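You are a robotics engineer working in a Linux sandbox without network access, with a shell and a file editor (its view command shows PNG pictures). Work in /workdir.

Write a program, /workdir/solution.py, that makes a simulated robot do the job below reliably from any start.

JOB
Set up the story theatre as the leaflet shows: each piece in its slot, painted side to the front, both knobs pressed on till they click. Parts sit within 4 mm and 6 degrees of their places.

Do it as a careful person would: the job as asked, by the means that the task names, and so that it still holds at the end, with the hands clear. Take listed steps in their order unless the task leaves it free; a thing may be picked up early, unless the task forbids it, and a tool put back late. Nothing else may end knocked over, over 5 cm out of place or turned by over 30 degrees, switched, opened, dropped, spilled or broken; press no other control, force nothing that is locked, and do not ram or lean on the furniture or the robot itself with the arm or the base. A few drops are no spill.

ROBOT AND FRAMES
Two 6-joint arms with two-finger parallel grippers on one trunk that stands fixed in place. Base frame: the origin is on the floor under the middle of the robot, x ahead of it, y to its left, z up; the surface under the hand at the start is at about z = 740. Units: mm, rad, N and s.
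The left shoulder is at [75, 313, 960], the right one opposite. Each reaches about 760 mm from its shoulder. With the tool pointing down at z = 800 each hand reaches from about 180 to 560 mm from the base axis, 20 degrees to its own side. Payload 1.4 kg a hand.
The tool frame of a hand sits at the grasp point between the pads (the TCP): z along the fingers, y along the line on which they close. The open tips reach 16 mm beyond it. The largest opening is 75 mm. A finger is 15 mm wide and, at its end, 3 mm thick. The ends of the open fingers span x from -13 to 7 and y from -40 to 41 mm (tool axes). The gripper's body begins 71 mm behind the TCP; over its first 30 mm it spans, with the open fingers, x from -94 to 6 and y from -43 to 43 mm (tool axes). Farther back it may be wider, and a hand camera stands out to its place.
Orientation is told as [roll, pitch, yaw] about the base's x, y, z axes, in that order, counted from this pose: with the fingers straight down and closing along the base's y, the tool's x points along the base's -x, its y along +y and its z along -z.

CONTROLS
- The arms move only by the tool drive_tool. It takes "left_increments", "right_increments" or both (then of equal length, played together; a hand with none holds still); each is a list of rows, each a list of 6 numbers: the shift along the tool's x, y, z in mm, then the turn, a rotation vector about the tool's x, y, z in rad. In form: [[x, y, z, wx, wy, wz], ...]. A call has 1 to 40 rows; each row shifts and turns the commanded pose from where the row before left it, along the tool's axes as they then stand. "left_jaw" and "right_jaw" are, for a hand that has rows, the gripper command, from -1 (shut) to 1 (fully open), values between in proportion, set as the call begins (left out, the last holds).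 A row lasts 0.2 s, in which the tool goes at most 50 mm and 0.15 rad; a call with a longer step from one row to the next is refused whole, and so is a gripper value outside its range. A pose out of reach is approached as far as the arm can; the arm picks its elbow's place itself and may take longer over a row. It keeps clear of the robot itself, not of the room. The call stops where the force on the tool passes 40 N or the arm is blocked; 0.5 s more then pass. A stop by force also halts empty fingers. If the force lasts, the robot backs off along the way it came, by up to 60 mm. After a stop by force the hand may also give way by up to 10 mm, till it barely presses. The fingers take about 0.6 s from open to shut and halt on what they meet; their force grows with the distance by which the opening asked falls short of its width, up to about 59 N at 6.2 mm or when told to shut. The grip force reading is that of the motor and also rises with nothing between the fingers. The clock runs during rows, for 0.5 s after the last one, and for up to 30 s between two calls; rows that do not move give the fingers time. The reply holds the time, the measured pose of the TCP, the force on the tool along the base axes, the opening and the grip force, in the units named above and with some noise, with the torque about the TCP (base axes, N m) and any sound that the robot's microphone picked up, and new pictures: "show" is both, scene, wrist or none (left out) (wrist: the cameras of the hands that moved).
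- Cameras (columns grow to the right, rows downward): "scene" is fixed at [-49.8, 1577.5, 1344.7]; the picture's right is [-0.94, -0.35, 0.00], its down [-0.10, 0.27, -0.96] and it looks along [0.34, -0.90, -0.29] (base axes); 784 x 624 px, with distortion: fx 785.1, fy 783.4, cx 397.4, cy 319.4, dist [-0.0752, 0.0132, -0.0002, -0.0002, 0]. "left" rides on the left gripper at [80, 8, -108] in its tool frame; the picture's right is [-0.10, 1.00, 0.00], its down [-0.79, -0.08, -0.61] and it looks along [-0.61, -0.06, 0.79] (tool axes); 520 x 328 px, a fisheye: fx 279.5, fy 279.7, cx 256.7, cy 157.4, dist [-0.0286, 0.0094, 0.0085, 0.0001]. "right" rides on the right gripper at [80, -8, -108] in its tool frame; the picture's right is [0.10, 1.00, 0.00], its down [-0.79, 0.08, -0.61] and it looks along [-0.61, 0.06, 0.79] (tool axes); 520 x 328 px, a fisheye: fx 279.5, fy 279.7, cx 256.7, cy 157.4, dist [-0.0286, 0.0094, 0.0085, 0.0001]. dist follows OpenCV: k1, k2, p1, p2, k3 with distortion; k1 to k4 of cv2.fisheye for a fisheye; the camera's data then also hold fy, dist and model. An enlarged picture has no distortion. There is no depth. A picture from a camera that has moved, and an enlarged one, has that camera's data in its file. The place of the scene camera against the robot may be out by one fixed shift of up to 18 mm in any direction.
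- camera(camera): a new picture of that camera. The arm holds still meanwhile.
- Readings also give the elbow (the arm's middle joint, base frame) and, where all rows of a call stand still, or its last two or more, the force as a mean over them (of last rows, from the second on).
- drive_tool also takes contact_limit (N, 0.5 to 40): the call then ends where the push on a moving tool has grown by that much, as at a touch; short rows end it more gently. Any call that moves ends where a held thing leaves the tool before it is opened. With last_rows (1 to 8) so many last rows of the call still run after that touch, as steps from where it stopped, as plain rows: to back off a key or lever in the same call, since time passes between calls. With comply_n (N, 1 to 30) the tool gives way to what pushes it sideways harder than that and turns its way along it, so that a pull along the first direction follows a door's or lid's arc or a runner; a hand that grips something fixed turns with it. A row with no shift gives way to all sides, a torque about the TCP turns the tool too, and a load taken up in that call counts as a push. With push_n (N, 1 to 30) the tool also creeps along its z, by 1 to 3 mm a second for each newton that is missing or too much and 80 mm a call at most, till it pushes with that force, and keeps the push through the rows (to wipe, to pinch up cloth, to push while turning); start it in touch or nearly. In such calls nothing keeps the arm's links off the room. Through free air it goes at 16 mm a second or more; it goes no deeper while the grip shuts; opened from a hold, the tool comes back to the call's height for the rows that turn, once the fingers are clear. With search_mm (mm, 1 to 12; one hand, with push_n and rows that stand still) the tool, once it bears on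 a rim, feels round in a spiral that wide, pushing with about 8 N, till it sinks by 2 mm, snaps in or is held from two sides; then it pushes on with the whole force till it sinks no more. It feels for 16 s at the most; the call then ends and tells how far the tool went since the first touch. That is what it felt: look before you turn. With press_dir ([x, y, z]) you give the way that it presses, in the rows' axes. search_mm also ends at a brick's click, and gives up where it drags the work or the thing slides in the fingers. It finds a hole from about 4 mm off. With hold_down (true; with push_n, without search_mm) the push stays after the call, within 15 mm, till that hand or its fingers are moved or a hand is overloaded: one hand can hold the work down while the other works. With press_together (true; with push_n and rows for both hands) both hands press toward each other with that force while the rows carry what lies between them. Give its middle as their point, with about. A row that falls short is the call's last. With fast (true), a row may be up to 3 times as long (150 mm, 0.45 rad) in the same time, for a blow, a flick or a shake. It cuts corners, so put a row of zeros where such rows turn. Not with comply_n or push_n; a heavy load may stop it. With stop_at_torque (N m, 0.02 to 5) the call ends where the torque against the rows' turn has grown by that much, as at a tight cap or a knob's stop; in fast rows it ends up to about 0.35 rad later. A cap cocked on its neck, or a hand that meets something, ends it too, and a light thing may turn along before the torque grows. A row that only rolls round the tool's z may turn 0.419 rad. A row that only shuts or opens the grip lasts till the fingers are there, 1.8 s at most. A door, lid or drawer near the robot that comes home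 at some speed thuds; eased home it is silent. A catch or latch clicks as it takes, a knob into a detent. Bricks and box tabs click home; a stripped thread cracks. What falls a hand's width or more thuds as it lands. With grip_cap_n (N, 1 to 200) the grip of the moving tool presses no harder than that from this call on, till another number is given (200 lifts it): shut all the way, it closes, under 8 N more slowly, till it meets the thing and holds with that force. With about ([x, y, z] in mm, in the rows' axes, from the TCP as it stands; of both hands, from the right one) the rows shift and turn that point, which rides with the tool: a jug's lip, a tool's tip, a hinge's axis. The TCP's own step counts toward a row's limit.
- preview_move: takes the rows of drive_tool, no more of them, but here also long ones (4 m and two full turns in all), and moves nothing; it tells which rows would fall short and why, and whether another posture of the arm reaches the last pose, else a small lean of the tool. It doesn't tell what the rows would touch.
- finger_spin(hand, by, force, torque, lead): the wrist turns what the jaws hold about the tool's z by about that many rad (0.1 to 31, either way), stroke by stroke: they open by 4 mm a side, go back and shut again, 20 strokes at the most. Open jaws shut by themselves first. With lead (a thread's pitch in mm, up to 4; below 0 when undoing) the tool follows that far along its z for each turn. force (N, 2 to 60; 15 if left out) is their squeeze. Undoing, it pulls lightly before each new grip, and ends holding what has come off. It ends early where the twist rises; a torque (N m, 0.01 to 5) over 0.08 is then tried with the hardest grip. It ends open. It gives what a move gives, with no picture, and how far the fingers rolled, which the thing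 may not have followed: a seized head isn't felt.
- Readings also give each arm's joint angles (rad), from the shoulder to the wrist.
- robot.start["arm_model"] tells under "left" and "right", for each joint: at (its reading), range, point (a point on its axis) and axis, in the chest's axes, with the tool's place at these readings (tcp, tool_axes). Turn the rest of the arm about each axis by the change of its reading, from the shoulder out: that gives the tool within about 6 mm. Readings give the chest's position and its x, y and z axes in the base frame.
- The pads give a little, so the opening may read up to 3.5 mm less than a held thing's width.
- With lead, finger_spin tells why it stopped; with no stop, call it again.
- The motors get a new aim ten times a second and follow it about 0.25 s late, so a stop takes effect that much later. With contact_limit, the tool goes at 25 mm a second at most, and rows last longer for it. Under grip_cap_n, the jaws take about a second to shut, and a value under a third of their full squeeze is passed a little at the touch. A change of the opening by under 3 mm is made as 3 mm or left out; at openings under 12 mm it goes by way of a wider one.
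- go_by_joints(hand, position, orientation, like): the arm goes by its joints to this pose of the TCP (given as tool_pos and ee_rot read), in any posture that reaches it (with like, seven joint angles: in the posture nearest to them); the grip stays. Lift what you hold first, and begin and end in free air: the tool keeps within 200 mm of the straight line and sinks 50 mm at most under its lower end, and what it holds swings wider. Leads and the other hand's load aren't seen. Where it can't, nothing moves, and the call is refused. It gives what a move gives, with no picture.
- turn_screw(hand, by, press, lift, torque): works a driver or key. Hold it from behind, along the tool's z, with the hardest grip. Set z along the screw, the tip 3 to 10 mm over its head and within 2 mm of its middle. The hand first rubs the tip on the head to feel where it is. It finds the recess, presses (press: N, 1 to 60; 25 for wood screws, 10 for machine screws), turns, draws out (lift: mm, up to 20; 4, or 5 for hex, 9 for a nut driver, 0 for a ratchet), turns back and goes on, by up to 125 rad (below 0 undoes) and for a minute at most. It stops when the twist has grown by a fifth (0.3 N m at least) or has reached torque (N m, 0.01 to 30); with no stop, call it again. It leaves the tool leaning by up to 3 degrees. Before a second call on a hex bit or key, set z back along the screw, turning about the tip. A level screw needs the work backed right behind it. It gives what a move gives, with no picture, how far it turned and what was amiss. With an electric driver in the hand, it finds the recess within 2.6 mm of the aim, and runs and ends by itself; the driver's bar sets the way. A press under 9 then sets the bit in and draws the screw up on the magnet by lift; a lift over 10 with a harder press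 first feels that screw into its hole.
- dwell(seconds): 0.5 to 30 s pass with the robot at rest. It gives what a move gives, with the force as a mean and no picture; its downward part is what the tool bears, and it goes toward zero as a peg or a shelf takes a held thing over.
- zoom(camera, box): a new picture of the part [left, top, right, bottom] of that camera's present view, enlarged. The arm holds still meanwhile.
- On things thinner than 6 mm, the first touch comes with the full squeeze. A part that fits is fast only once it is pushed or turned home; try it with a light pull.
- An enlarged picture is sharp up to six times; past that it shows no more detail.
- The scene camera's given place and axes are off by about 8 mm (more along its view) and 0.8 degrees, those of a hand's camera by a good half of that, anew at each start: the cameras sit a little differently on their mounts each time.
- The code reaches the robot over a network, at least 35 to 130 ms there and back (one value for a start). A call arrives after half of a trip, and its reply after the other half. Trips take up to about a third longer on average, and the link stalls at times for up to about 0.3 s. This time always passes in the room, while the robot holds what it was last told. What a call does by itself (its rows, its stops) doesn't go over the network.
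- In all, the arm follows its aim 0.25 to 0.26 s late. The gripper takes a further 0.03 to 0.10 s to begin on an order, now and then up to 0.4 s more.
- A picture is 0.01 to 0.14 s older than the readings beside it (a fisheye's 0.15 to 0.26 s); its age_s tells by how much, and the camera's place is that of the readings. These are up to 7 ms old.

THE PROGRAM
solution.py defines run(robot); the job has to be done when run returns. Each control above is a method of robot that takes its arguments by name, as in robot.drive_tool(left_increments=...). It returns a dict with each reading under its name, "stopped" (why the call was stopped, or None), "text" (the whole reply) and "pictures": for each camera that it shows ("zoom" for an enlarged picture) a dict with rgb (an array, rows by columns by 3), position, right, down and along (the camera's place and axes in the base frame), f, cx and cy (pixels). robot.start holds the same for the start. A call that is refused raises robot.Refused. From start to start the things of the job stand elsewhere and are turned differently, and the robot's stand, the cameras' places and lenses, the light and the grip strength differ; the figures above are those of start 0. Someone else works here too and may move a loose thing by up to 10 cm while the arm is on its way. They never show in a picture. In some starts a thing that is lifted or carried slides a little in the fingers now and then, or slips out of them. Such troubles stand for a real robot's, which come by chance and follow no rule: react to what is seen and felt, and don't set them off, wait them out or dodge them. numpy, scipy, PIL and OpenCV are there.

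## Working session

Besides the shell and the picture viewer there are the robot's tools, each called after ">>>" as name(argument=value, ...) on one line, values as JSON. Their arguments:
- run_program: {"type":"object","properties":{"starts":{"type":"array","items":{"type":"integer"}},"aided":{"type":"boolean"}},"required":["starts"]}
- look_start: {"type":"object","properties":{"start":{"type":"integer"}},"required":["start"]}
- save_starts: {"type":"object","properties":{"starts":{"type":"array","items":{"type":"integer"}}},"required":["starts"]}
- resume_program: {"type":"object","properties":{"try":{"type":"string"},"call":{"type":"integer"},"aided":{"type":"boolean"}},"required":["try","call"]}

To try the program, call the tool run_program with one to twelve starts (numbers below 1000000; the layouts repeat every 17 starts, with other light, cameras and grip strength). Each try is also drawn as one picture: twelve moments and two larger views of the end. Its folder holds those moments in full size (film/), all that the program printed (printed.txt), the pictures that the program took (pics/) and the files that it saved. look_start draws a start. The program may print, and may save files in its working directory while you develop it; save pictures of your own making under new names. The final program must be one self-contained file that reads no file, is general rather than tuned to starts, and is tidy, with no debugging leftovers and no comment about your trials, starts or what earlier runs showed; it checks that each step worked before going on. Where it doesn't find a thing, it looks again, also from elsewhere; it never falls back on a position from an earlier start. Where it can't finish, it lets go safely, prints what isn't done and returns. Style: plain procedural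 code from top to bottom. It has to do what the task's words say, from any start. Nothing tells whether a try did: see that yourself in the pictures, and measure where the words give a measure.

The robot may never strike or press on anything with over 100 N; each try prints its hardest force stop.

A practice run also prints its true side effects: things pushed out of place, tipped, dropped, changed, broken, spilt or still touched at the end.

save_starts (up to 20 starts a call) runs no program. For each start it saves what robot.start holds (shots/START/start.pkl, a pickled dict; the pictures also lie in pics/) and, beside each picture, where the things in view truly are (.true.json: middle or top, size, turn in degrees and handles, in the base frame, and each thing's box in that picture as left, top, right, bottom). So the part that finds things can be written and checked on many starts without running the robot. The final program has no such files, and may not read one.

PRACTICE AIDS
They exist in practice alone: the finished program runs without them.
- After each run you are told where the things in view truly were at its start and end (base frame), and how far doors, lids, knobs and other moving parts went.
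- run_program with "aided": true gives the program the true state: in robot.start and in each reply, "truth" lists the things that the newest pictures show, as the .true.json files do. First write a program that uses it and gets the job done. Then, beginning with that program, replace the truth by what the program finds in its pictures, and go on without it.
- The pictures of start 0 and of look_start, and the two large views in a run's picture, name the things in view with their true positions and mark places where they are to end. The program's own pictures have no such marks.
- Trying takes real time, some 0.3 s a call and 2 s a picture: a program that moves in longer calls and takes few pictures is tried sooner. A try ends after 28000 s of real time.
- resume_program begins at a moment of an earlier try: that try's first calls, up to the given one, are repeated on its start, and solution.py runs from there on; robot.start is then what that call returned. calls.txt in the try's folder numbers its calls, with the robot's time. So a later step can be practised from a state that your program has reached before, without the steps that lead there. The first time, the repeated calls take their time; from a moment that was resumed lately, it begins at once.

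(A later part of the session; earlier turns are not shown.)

View /workdir/v/sc0.png

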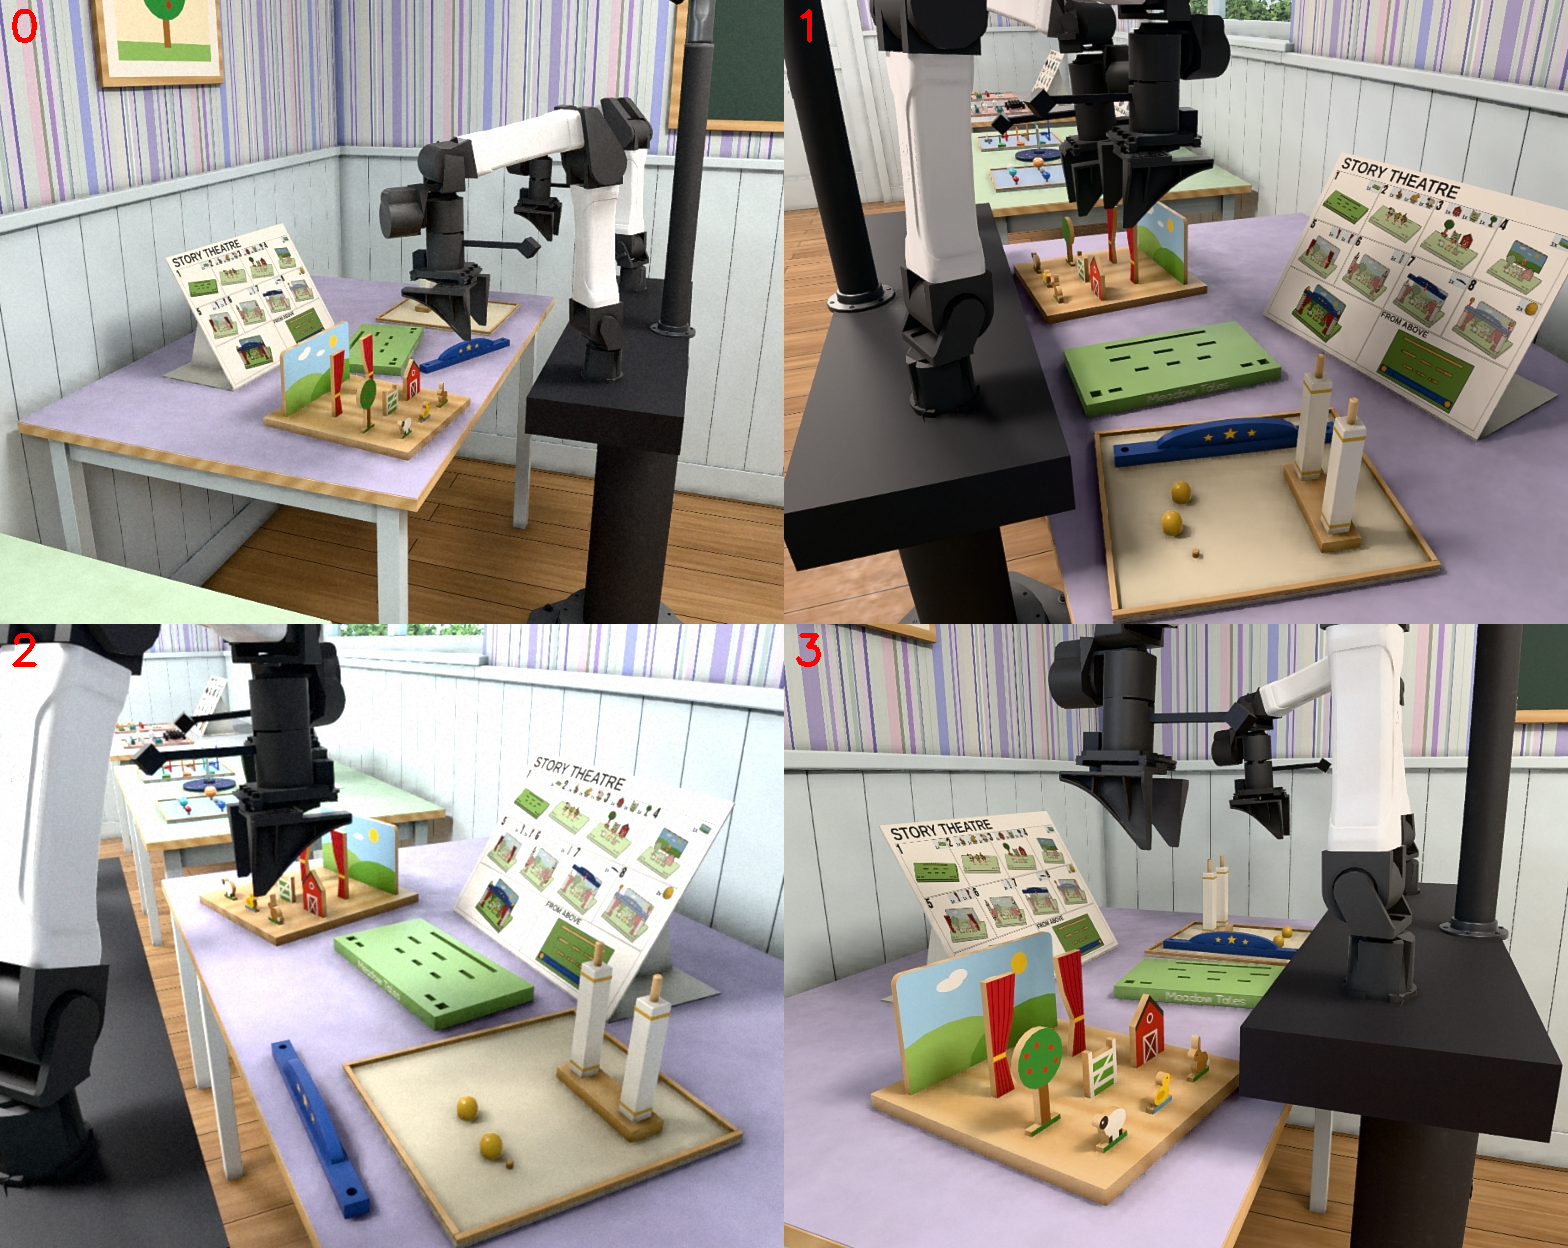

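View /workdir/v/sc1.png

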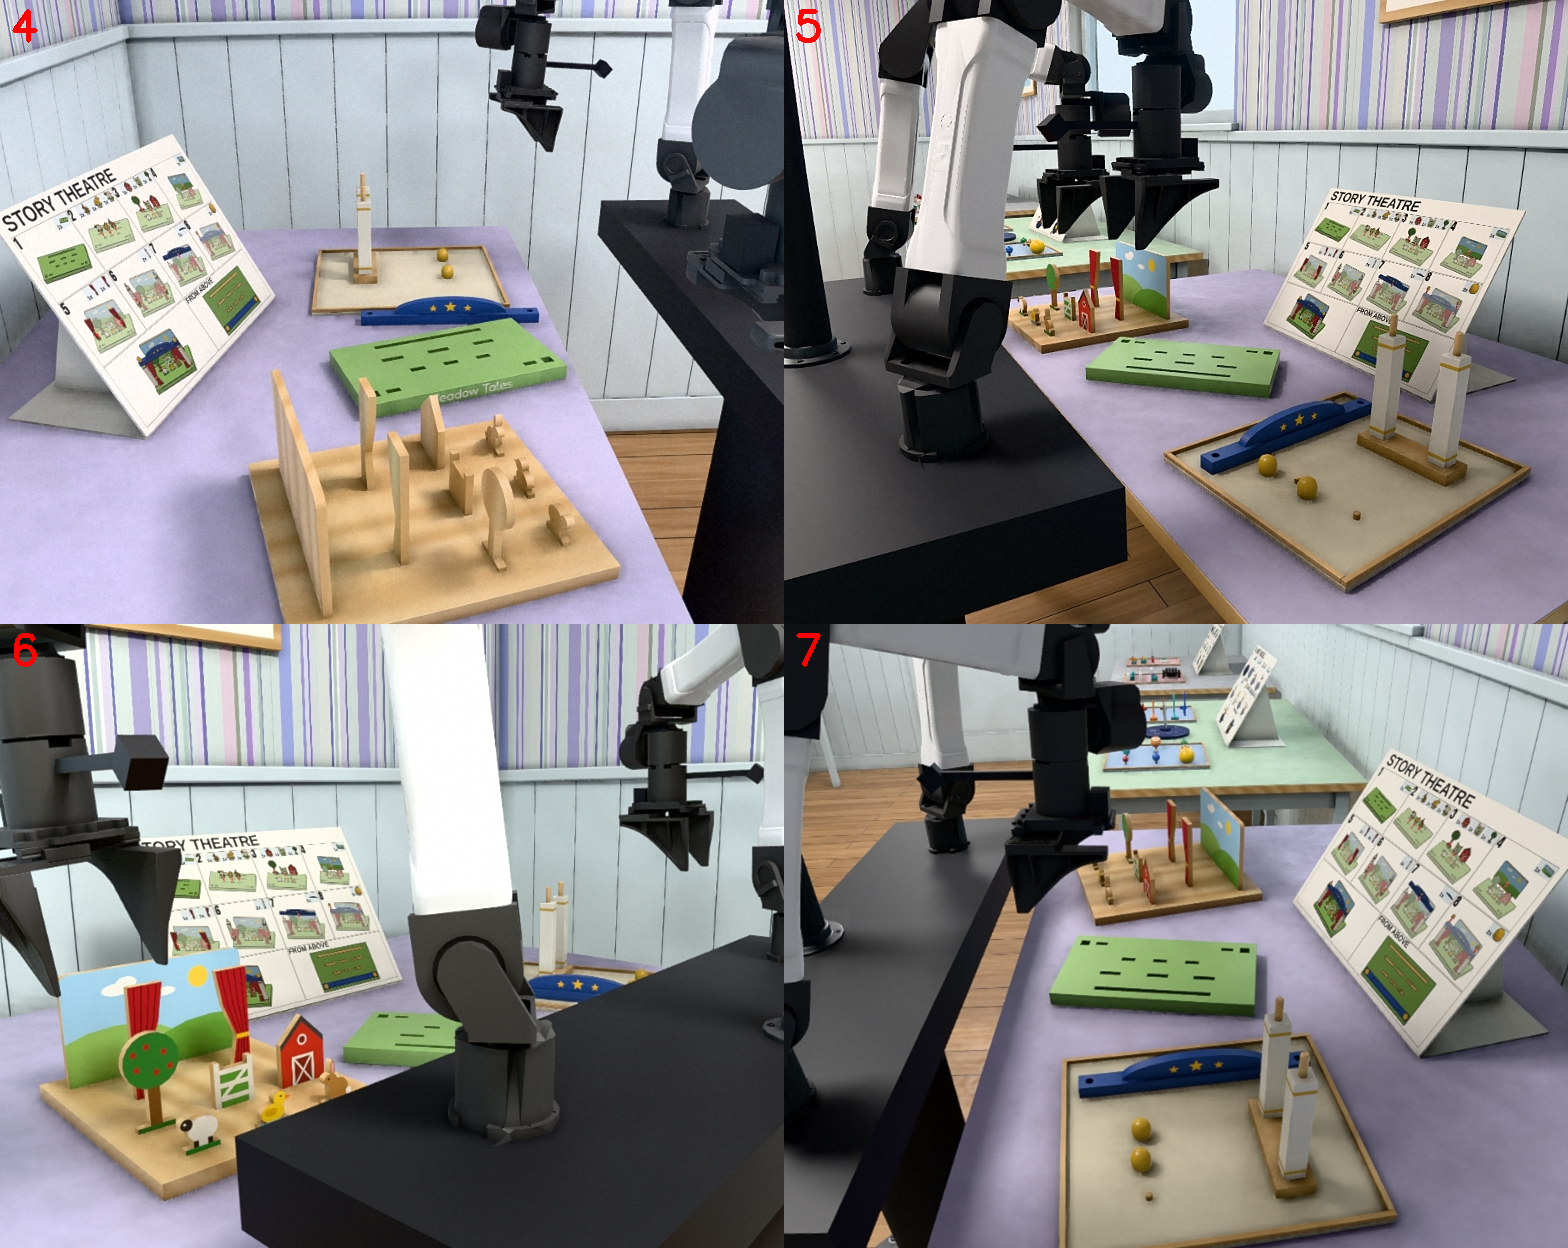

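View /workdir/v/sc2.png

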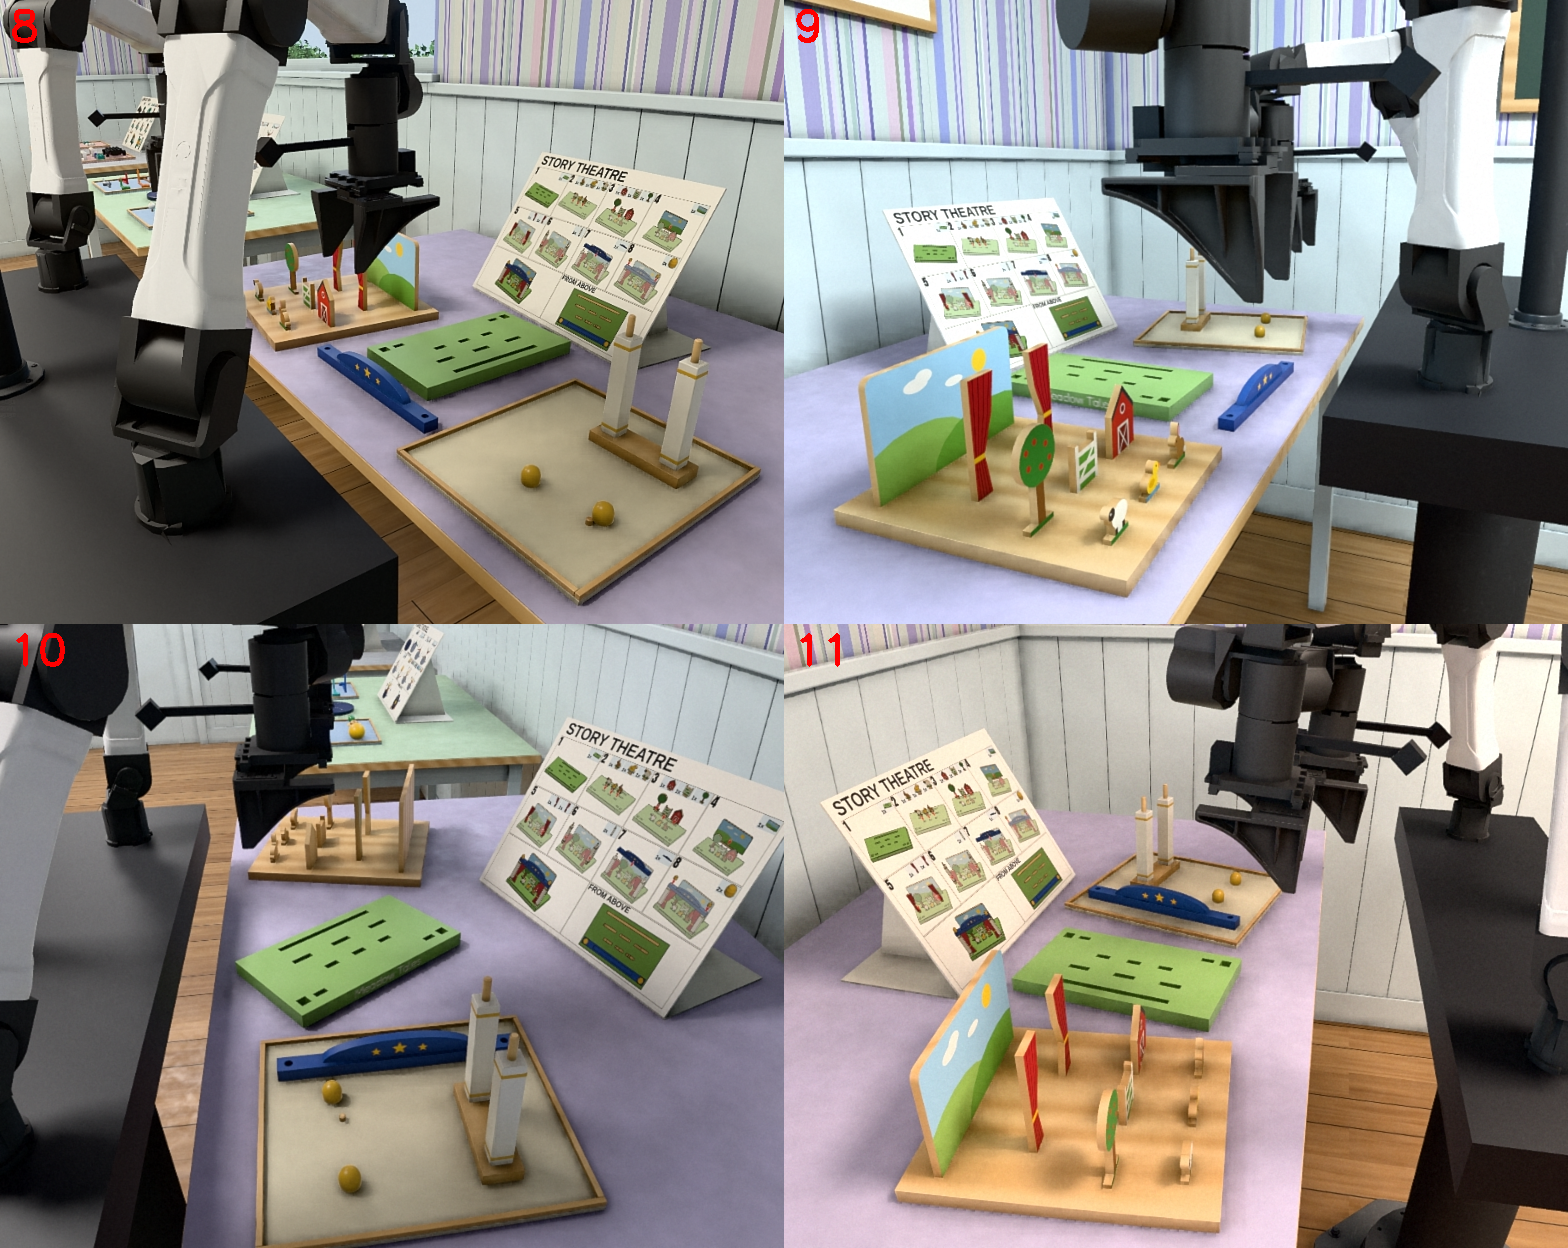

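View /workdir/v/sc3.png

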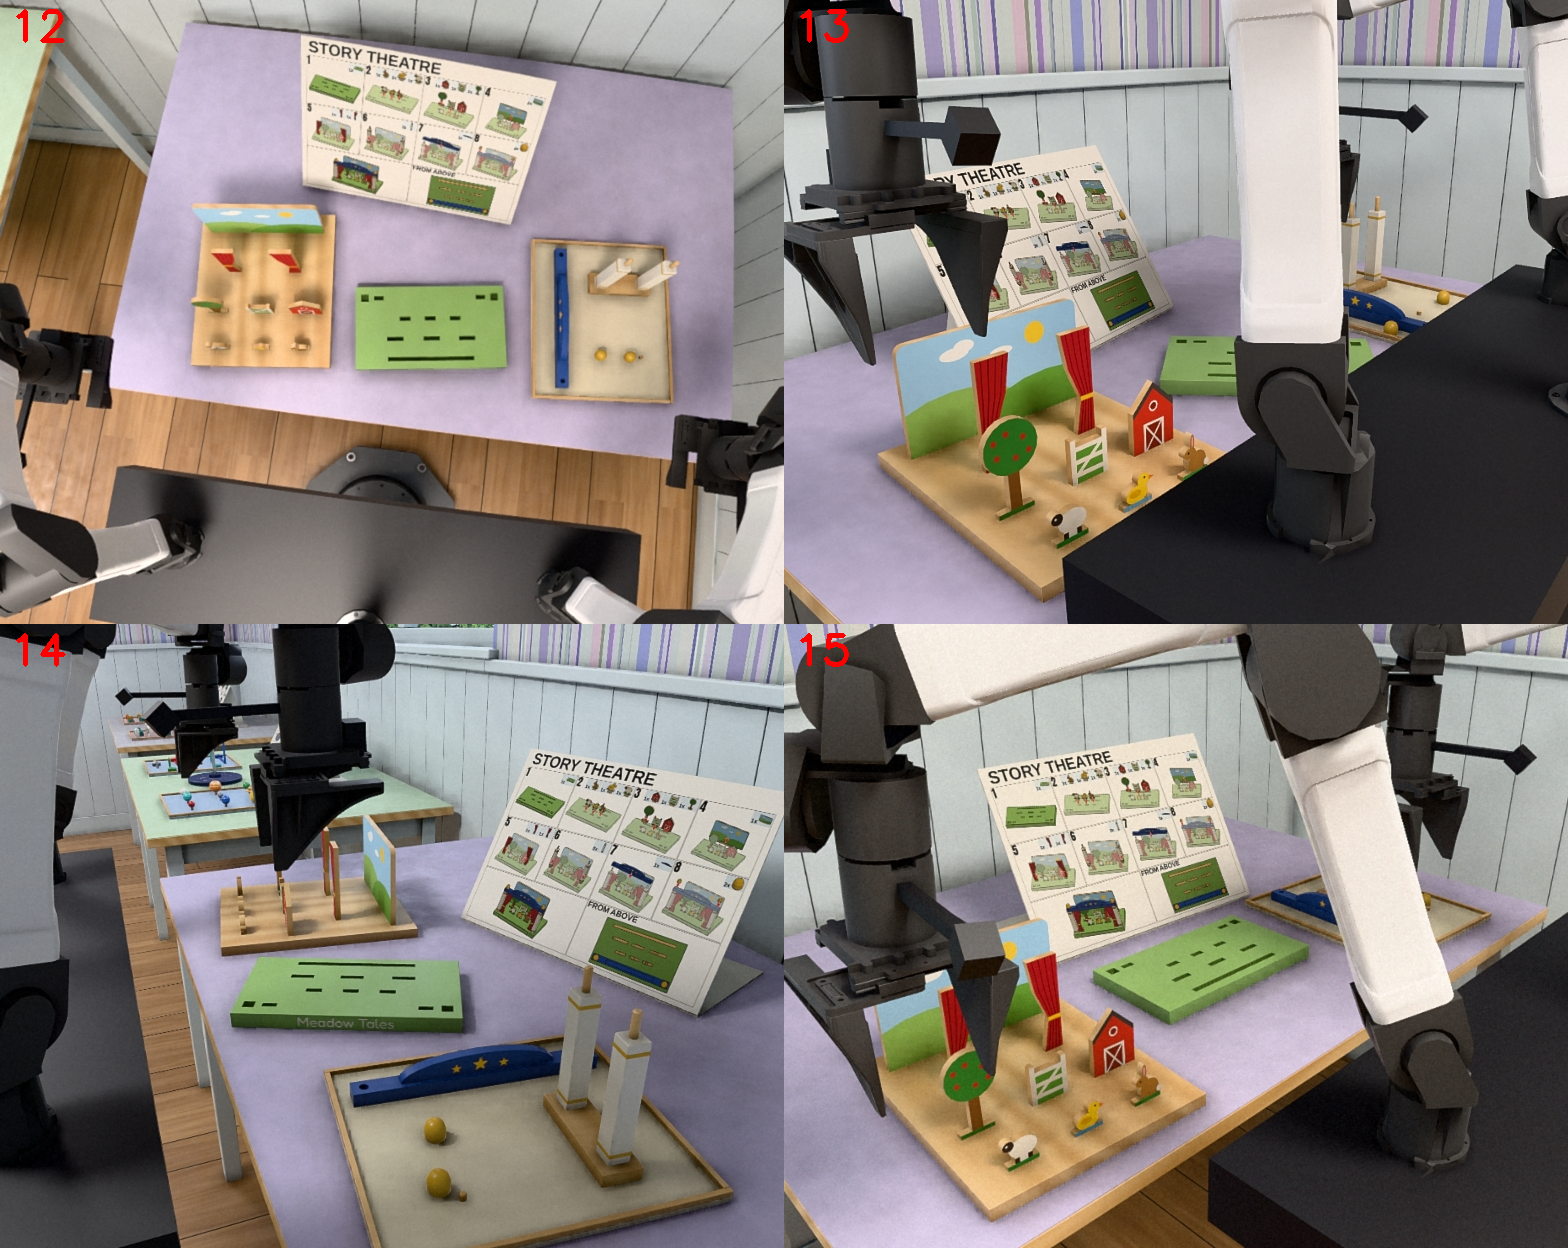

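```bash
cd /workdir; cat > solution.py <<'EOF'
import numpy as np, pickle
def run(robot):
    print(robot.start.keys())
    print([k for k in dir(robot) if not k.startswith('_')])
    print(robot.start.get('truth'))
    for box in ([480,140,784,440],[540,160,700,290],[640,185,784,320],[500,215,660,350],[590,280,750,410],[270,300,510,430],[310,380,560,560],[480,340,620,560],[230,190,430,330]):
        r=robot.zoom(camera='scene',box=box)
        print(r['text']); print({k:(v if k!='rgb' else v.shape) for k,v in r['pictures']['zoom'].items()})
    r=robot.zoom(camera='right',box=[180,100,340,260])
    print(r['text']); print({k:(v if k!='rgb' else v.shape) for k,v in r['pictures']['zoom'].items()})
    r=robot.zoom(camera='right',box=[0,0,520,328])
    print(r['text']); print({k:(v if k!='rgb' else v.shape) for k,v in r['pictures']['zoom'].items()})
    r=robot.camera(camera='right')
    print(r['text'], r.keys())
EOF
```

```text
(no output)
```

>>> run_program(starts=[1], aided=true)

```text
start 1: the program ran to its end; ended at 1 s after 12 calls; force stops 0; side effects: none; picture: runs/003_start1/film.png
truly, at the start (base frame, mm): theatre stage middle [358.0, -138.0, 751.0], turned 0.0 degrees; toy sheep middle [230.0, 281.0, 767.0], turned -84.0 degrees; toy duck middle [237.0, 203.0, 766.0], turned -84.0 degrees; toy hare middle [245.0, 129.0, 773.0], turned -84.0 degrees; apple tree middle [298.0, 296.0, 797.0], turned -84.0 degrees; meadow gate middle [307.0, 212.0, 774.0], turned -84.0 degrees; toy barn middle [315.0, 127.0, 788.0], turned -84.0 degrees; meadow backdrop middle [466.0, 228.0, 812.0], turned -84.0 degrees; left stage curtain middle [381.0, 270.0, 810.0], turned -84.0 degrees; right stage curtain middle [392.0, 170.0, 810.0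], turned -84.0 degrees; stage arch middle [361.0, -342.0, 766.0], turned -10.0 degrees; stage pillar middle [418.0, -427.0, 829.0], turned -100.0 degrees; stage pillar middle [404.0, -506.0, 829.0], turned -100.0 degrees; round knob middle [280.0, -404.0, 757.0], turned -100.0 degrees; round knob middle [256.0, -443.0, 757.0], turned -52.0 degrees; scenery board middle [352.0, 216.0, 748.0], turned -84.0 degrees
truly, at the end (base frame, mm): theatre stage middle [358.0, -138.0, 751.0], turned 0.0 degrees; toy sheep middle [230.0, 281.0, 767.0], turned -84.0 degrees; toy duck middle [237.0, 203.0, 766.0], turned -84.0 degrees; toy hare middle [245.0, 129.0, 773.0], turned -84.0 degrees; apple tree middle [298.0, 296.0, 797.0], turned -84.0 degrees; meadow gate middle [307.0, 212.0, 774.0], turned -84.0 degrees; toy barn middle [315.0, 127.0, 788.0], turned -84.0 degrees; meadow backdrop middle [466.0, 228.0, 812.0], turned -84.0 degrees; left stage curtain middle [381.0, 270.0, 810.0], turned -84.0 degrees; right stage curtain middle [392.0, 170.0, 810.0], turned -84.0 degrees; stage arch middle [361.0, -342.0, 766.0], turned -10.0 degrees; stage pillar middle [418.0, -427.0, 829.0], turned -100.0 degrees; stage pillar middle [404.0, -506.0, 829.0], turned -100.0 degrees; round knob middle [280.0, -404.0, 757.0], turned -100.0 degrees; round knob middle [256.0, -443.0, 757.0], turned -52.0 degrees; scenery board middle [352.0, 216.0, 748.0], turned -84.0 degrees
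 (630, 784, 3)}
4.59 times; it has an f, cx and cy of its own
{'position': array([ 101. , -894. , 1215.7]), 'right': array([ 0.9434, -0.3318,  0.    ]), 'down': array([-0.15  , -0.4264, -0.892 ]), 'along': array([ 0.296 ,  0.8415, -0.452 ]), 'f': 2921.7, 'cx': -455.1, 'cy': 486.8, 'age_s': 0.058, 'rgb': (630, 784, 3)}
4.68 times; it has an f, cx and cy of its own
{'position': array([ 101. , -894. , 1215.7]), 'right': array([ 0.9434, -0.3318,  0.    ]), 'down': array([-0.15  , -0.4264, -0.892 ]), 'along': array([ 0.296 ,  0.8415, -0.452 ]), 'f': 2981.7, 'cx': -908.0, 'cy': 191.2, 'age_s': 0.052, 'rgb': (630, 784, 3)}
3.25 times; it has an f, cx and cy of its own
{'position': array([ 101. , -894. , 1215.7]), 'right': array([ 0.9434, -0.3318,  0.    ]), 'down': array([-0.15  , -0.4264, -0.892 ]), 'along': array([ 0.296 ,  0.8415, -0.452 ]), 'f': 2070.2, 'cx': 416.2, 'cy': 165.4, 'age_s': 0.085, 'rgb': (630, 784, 3)}
3.09 times; it has an f, cx and cy of its own
{'position': array([ 101. , -894. , 1215.7]), 'right': array([ 0.9434, -0.3318,  0.    ]), 'down': array([-0.15  , -0.4264, -0.892 ]), 'along': array([ 0.296 ,  0.8415, -0.452 ]), 'f': 1968.2, 'cx': 273.3, 'cy': -157.7, 'age_s': 0.089, 'rgb': (630, 784, 3)}
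2.79 times; it has an f, cx and cy of its own
{'position': array([ 101. , -894. , 1215.7]), 'right': array([ 0.9434, -0.3318,  0.    ]), 'down': array([-0.15  , -0.4264, -0.892 ]), 'along': array([ 0.296 ,  0.8415, -0.452 ]), 'f': 1780.1, 'cx': -41.1, 'cy': -57.9, 'age_s': 0.102, 'rgb': (630, 784, 3)}
3.89 times; it has an f, cx and cy of its own
{'position': array([ 101. , -894. , 1215.7]), 'right': array([ 0.9434, -0.3318,  0.    ]), 'down': array([-0.15  , -0.4264, -0.892 ]), 'along': array([ 0.296 ,  0.8415, -0.452 ]), 'f': 2479.8, 'cx': 656.7, 'cy': 548.5, 'age_s': 0.05, 'rgb': (630, 784, 3)}
2.99 times; it has an f, cx and cy of its own
{'position': array([ 201.9, -190.1, 1114.6]), 'right': array([-0.1061,  0.9943,  0.0081]), 'down': array([0.7847, 0.0788, 0.6149]), 'along': array([ 0.6107,  0.0716, -0.7886]), 'f': 836.4, 'cx': 248.4, 'cy': 182.9, 'age_s': 0.209, 'rgb': (520, 520, 3)}
0.49 times; it has an f, cx and cy of its own
{'position': array([ 201.9, -190.1, 1114.6]), 'right': array([-0.1061,  0.9943,  0.0081]), 'down': array([0.7847, 0.0788, 0.6149]), 'along': array([ 0.6107,  0.0716, -0.7886]), 'f': 136.3, 'cx': 227.4, 'cy': 227.4, 'age_s': 0.18, 'rgb': (520, 520, 3)}
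taken dict_keys(['stopped', 'text', 'taken', 'truth', 'pictures'])
```

```bash
cd /workdir; ls runs/003_start1 runs/003_start1/pics; head -c 2500 runs/003_start1/printed.txt; cat runs/003_start1/calls.txt; python3 -c "
import cv2,glob,numpy as np
f=sorted(glob.glob('runs/003_start1/pics/*zoom*.png'))
a=[cv2.imread(x) for x in f]
print([x.shape for x in a])
cv2.imwrite('v/a.png',np.vstack([np.hstack(a[1:3]),np.hstack(a[3:5])]))
cv2.imwrite('v/b.png',np.vstack([np.hstack(a[5:7]),np.hstack(a[7:9])]))
"
```

```text
runs/003_start1:
calls.txt
film
film.png
pics
printed.txt
solution.py

runs/003_start1/pics:
000_left.json
000_left.png
000_right.json
000_right.png
000_scene.json
000_scene.png
001_zoom.json
001_zoom.png
002_zoom.json
002_zoom.png
003_zoom.json
003_zoom.png
004_zoom.json
004_zoom.png
005_zoom.json
005_zoom.png
006_zoom.json
006_zoom.png
007_zoom.json
007_zoom.png
008_zoom.json
008_zoom.png
009_zoom.json
009_zoom.png
010_zoom.json
010_zoom.png
011_zoom.json
011_zoom.png
012_right.json
012_right.png
dict_keys(['stopped', 'text', 'time', 'left_tool_pos', 'left_ee_rot', 'left_ft_force', 'left_moment', 'left_finger_gap', 'left_grasp_force', 'left_joint angles', 'left_elbow', 'right_tool_pos', 'right_ee_rot', 'right_ft_force', 'right_moment', 'right_finger_gap', 'right_grasp_force', 'right_joint angles', 'right_elbow', 'chest position', 'chest axes', 'truth', 'pictures', 'arm_model'])
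['Refused', 'start']
[{'name': 'theatre stage', 'centre': [358.0, -138.0, 751.0], 'size': [280.0, 156.0, 22.0], 'yaw': 0.0, 'tilt': 0, 'foot_top_z': [740.0, 762.0]}, {'name': 'toy sheep', 'centre': [230.0, 281.0, 767.0], 'size': [38.0, 8.0, 46.0], 'yaw': -84.0, 'tilt': 0, 'foot_top_z': [744.0, 789.0]}, {'name': 'toy duck', 'centre': [237.0, 203.0, 766.0], 'size': [37.0, 8.0, 44.0], 'yaw': -84.0, 'tilt': 0, 'foot_top_z': [744.0, 788.0]}, {'name': 'toy hare', 'centre': [245.0, 129.0, 773.0], 'size': [36.0, 8.0, 59.0], 'yaw': -84.0, 'tilt': 0, 'foot_top_z': [744.0, 803.0]}, {'name': 'apple tree', 'centre': [298.0, 296.0, 797.0], 'size': [56.0, 8.0, 107.0], 'yaw': -84.0, 'tilt': 0, 'foot_top_z': [744.0, 851.0]}, {'name': 'meadow gate', 'centre': [307.0, 212.0, 774.0], 'size': [44.0, 8.0, 60.0], 'yaw': -84.0, 'tilt': 0, 'foot_top_z': [744.0, 804.0]}, {'name': 'toy barn', 'centre': [315.0, 127.0, 788.0], 'size': [56.0, 8.0, 88.0], 'yaw': -84.0, 'tilt': 0, 'foot_top_z': [744.0, 832.0]}, {'name': 'meadow backdrop', 'centre': [466.0, 228.0, 812.0], 'size': [220.0, 8.0, 137.0], 'yaw': -84.0, 'tilt': 0, 'foot_top_z': [744.0, 881.0]}, {'name': 'left stage curtain', 'centre': [381.0, 270.0, 810.0], 'size': [38.0, 8.0, 132.0], 'yaw': -84.0, 'tilt': 0, 'foot_top_z': [744.0, 876.0]}, {'name': 'right stage curtain', 'centre': [392.0, 170.0, 810.0], 'size': [38.0, 8.0, 132.0], 'yaw': -84.0, 'tilt': 0, 'foot_top_z': [744.0, 876.0]}, {'name': 'stage arch', 'centre': [361.0, -342.0, 766.0], 'size': [270.0, 22.0, 40.0], 'yaw': -10.0, 'tilt': 0, 'foot_top_z': [746.0, 786.0]}, {'name': 'stage pillar', 'centre': [418.0, -427.0, 829.0], 'size': [22.0, 22.0, 162.0], 'yaw': -100.0, 'tilt': 0, 'foot_top_z': [748.0, 910.0]}, {'name': 'stage pillar', 'centre': [404.0, -506.0, 829.0], 'size': [22.0, 22.0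, 162.0], 'yaw': -100.0, 'tilt': 0, 'foot_top_z': [748.0, 910.0]}, {'name': 'round knob', 'centre': [280.0, -404.0, 757.0], 'size': [21.0, 20.0, 22.0], 'yaw': -100.0, 'tilt': 0, 'foot_top_z': [746.0, 768.0]}, {'name': 'round knob', 'centre': [256.0, -443.0, 757.0], 'size': [21.0, 20.0, 22.0], 'yaw': -52.0, 1 0.1 s zoom
2 0.1 s zoom
3 0.2 s zoom
4 0.3 s zoom
5 0.4 s zoom
6 0.5 s zoom
7 0.6 s zoom
8 0.6 s zoom
9 0.7 s zoom
10 0.8 s zoom
11 0.9 s zoom
12 0.9 s camera
[(630, 784, 3), (630, 784, 3), (630, 784, 3), (630, 784, 3), (630, 784, 3), (630, 784, 3), (630, 784, 3), (630, 784, 3), (630, 784, 3), (520, 520, 3), (520, 520, 3)]
```

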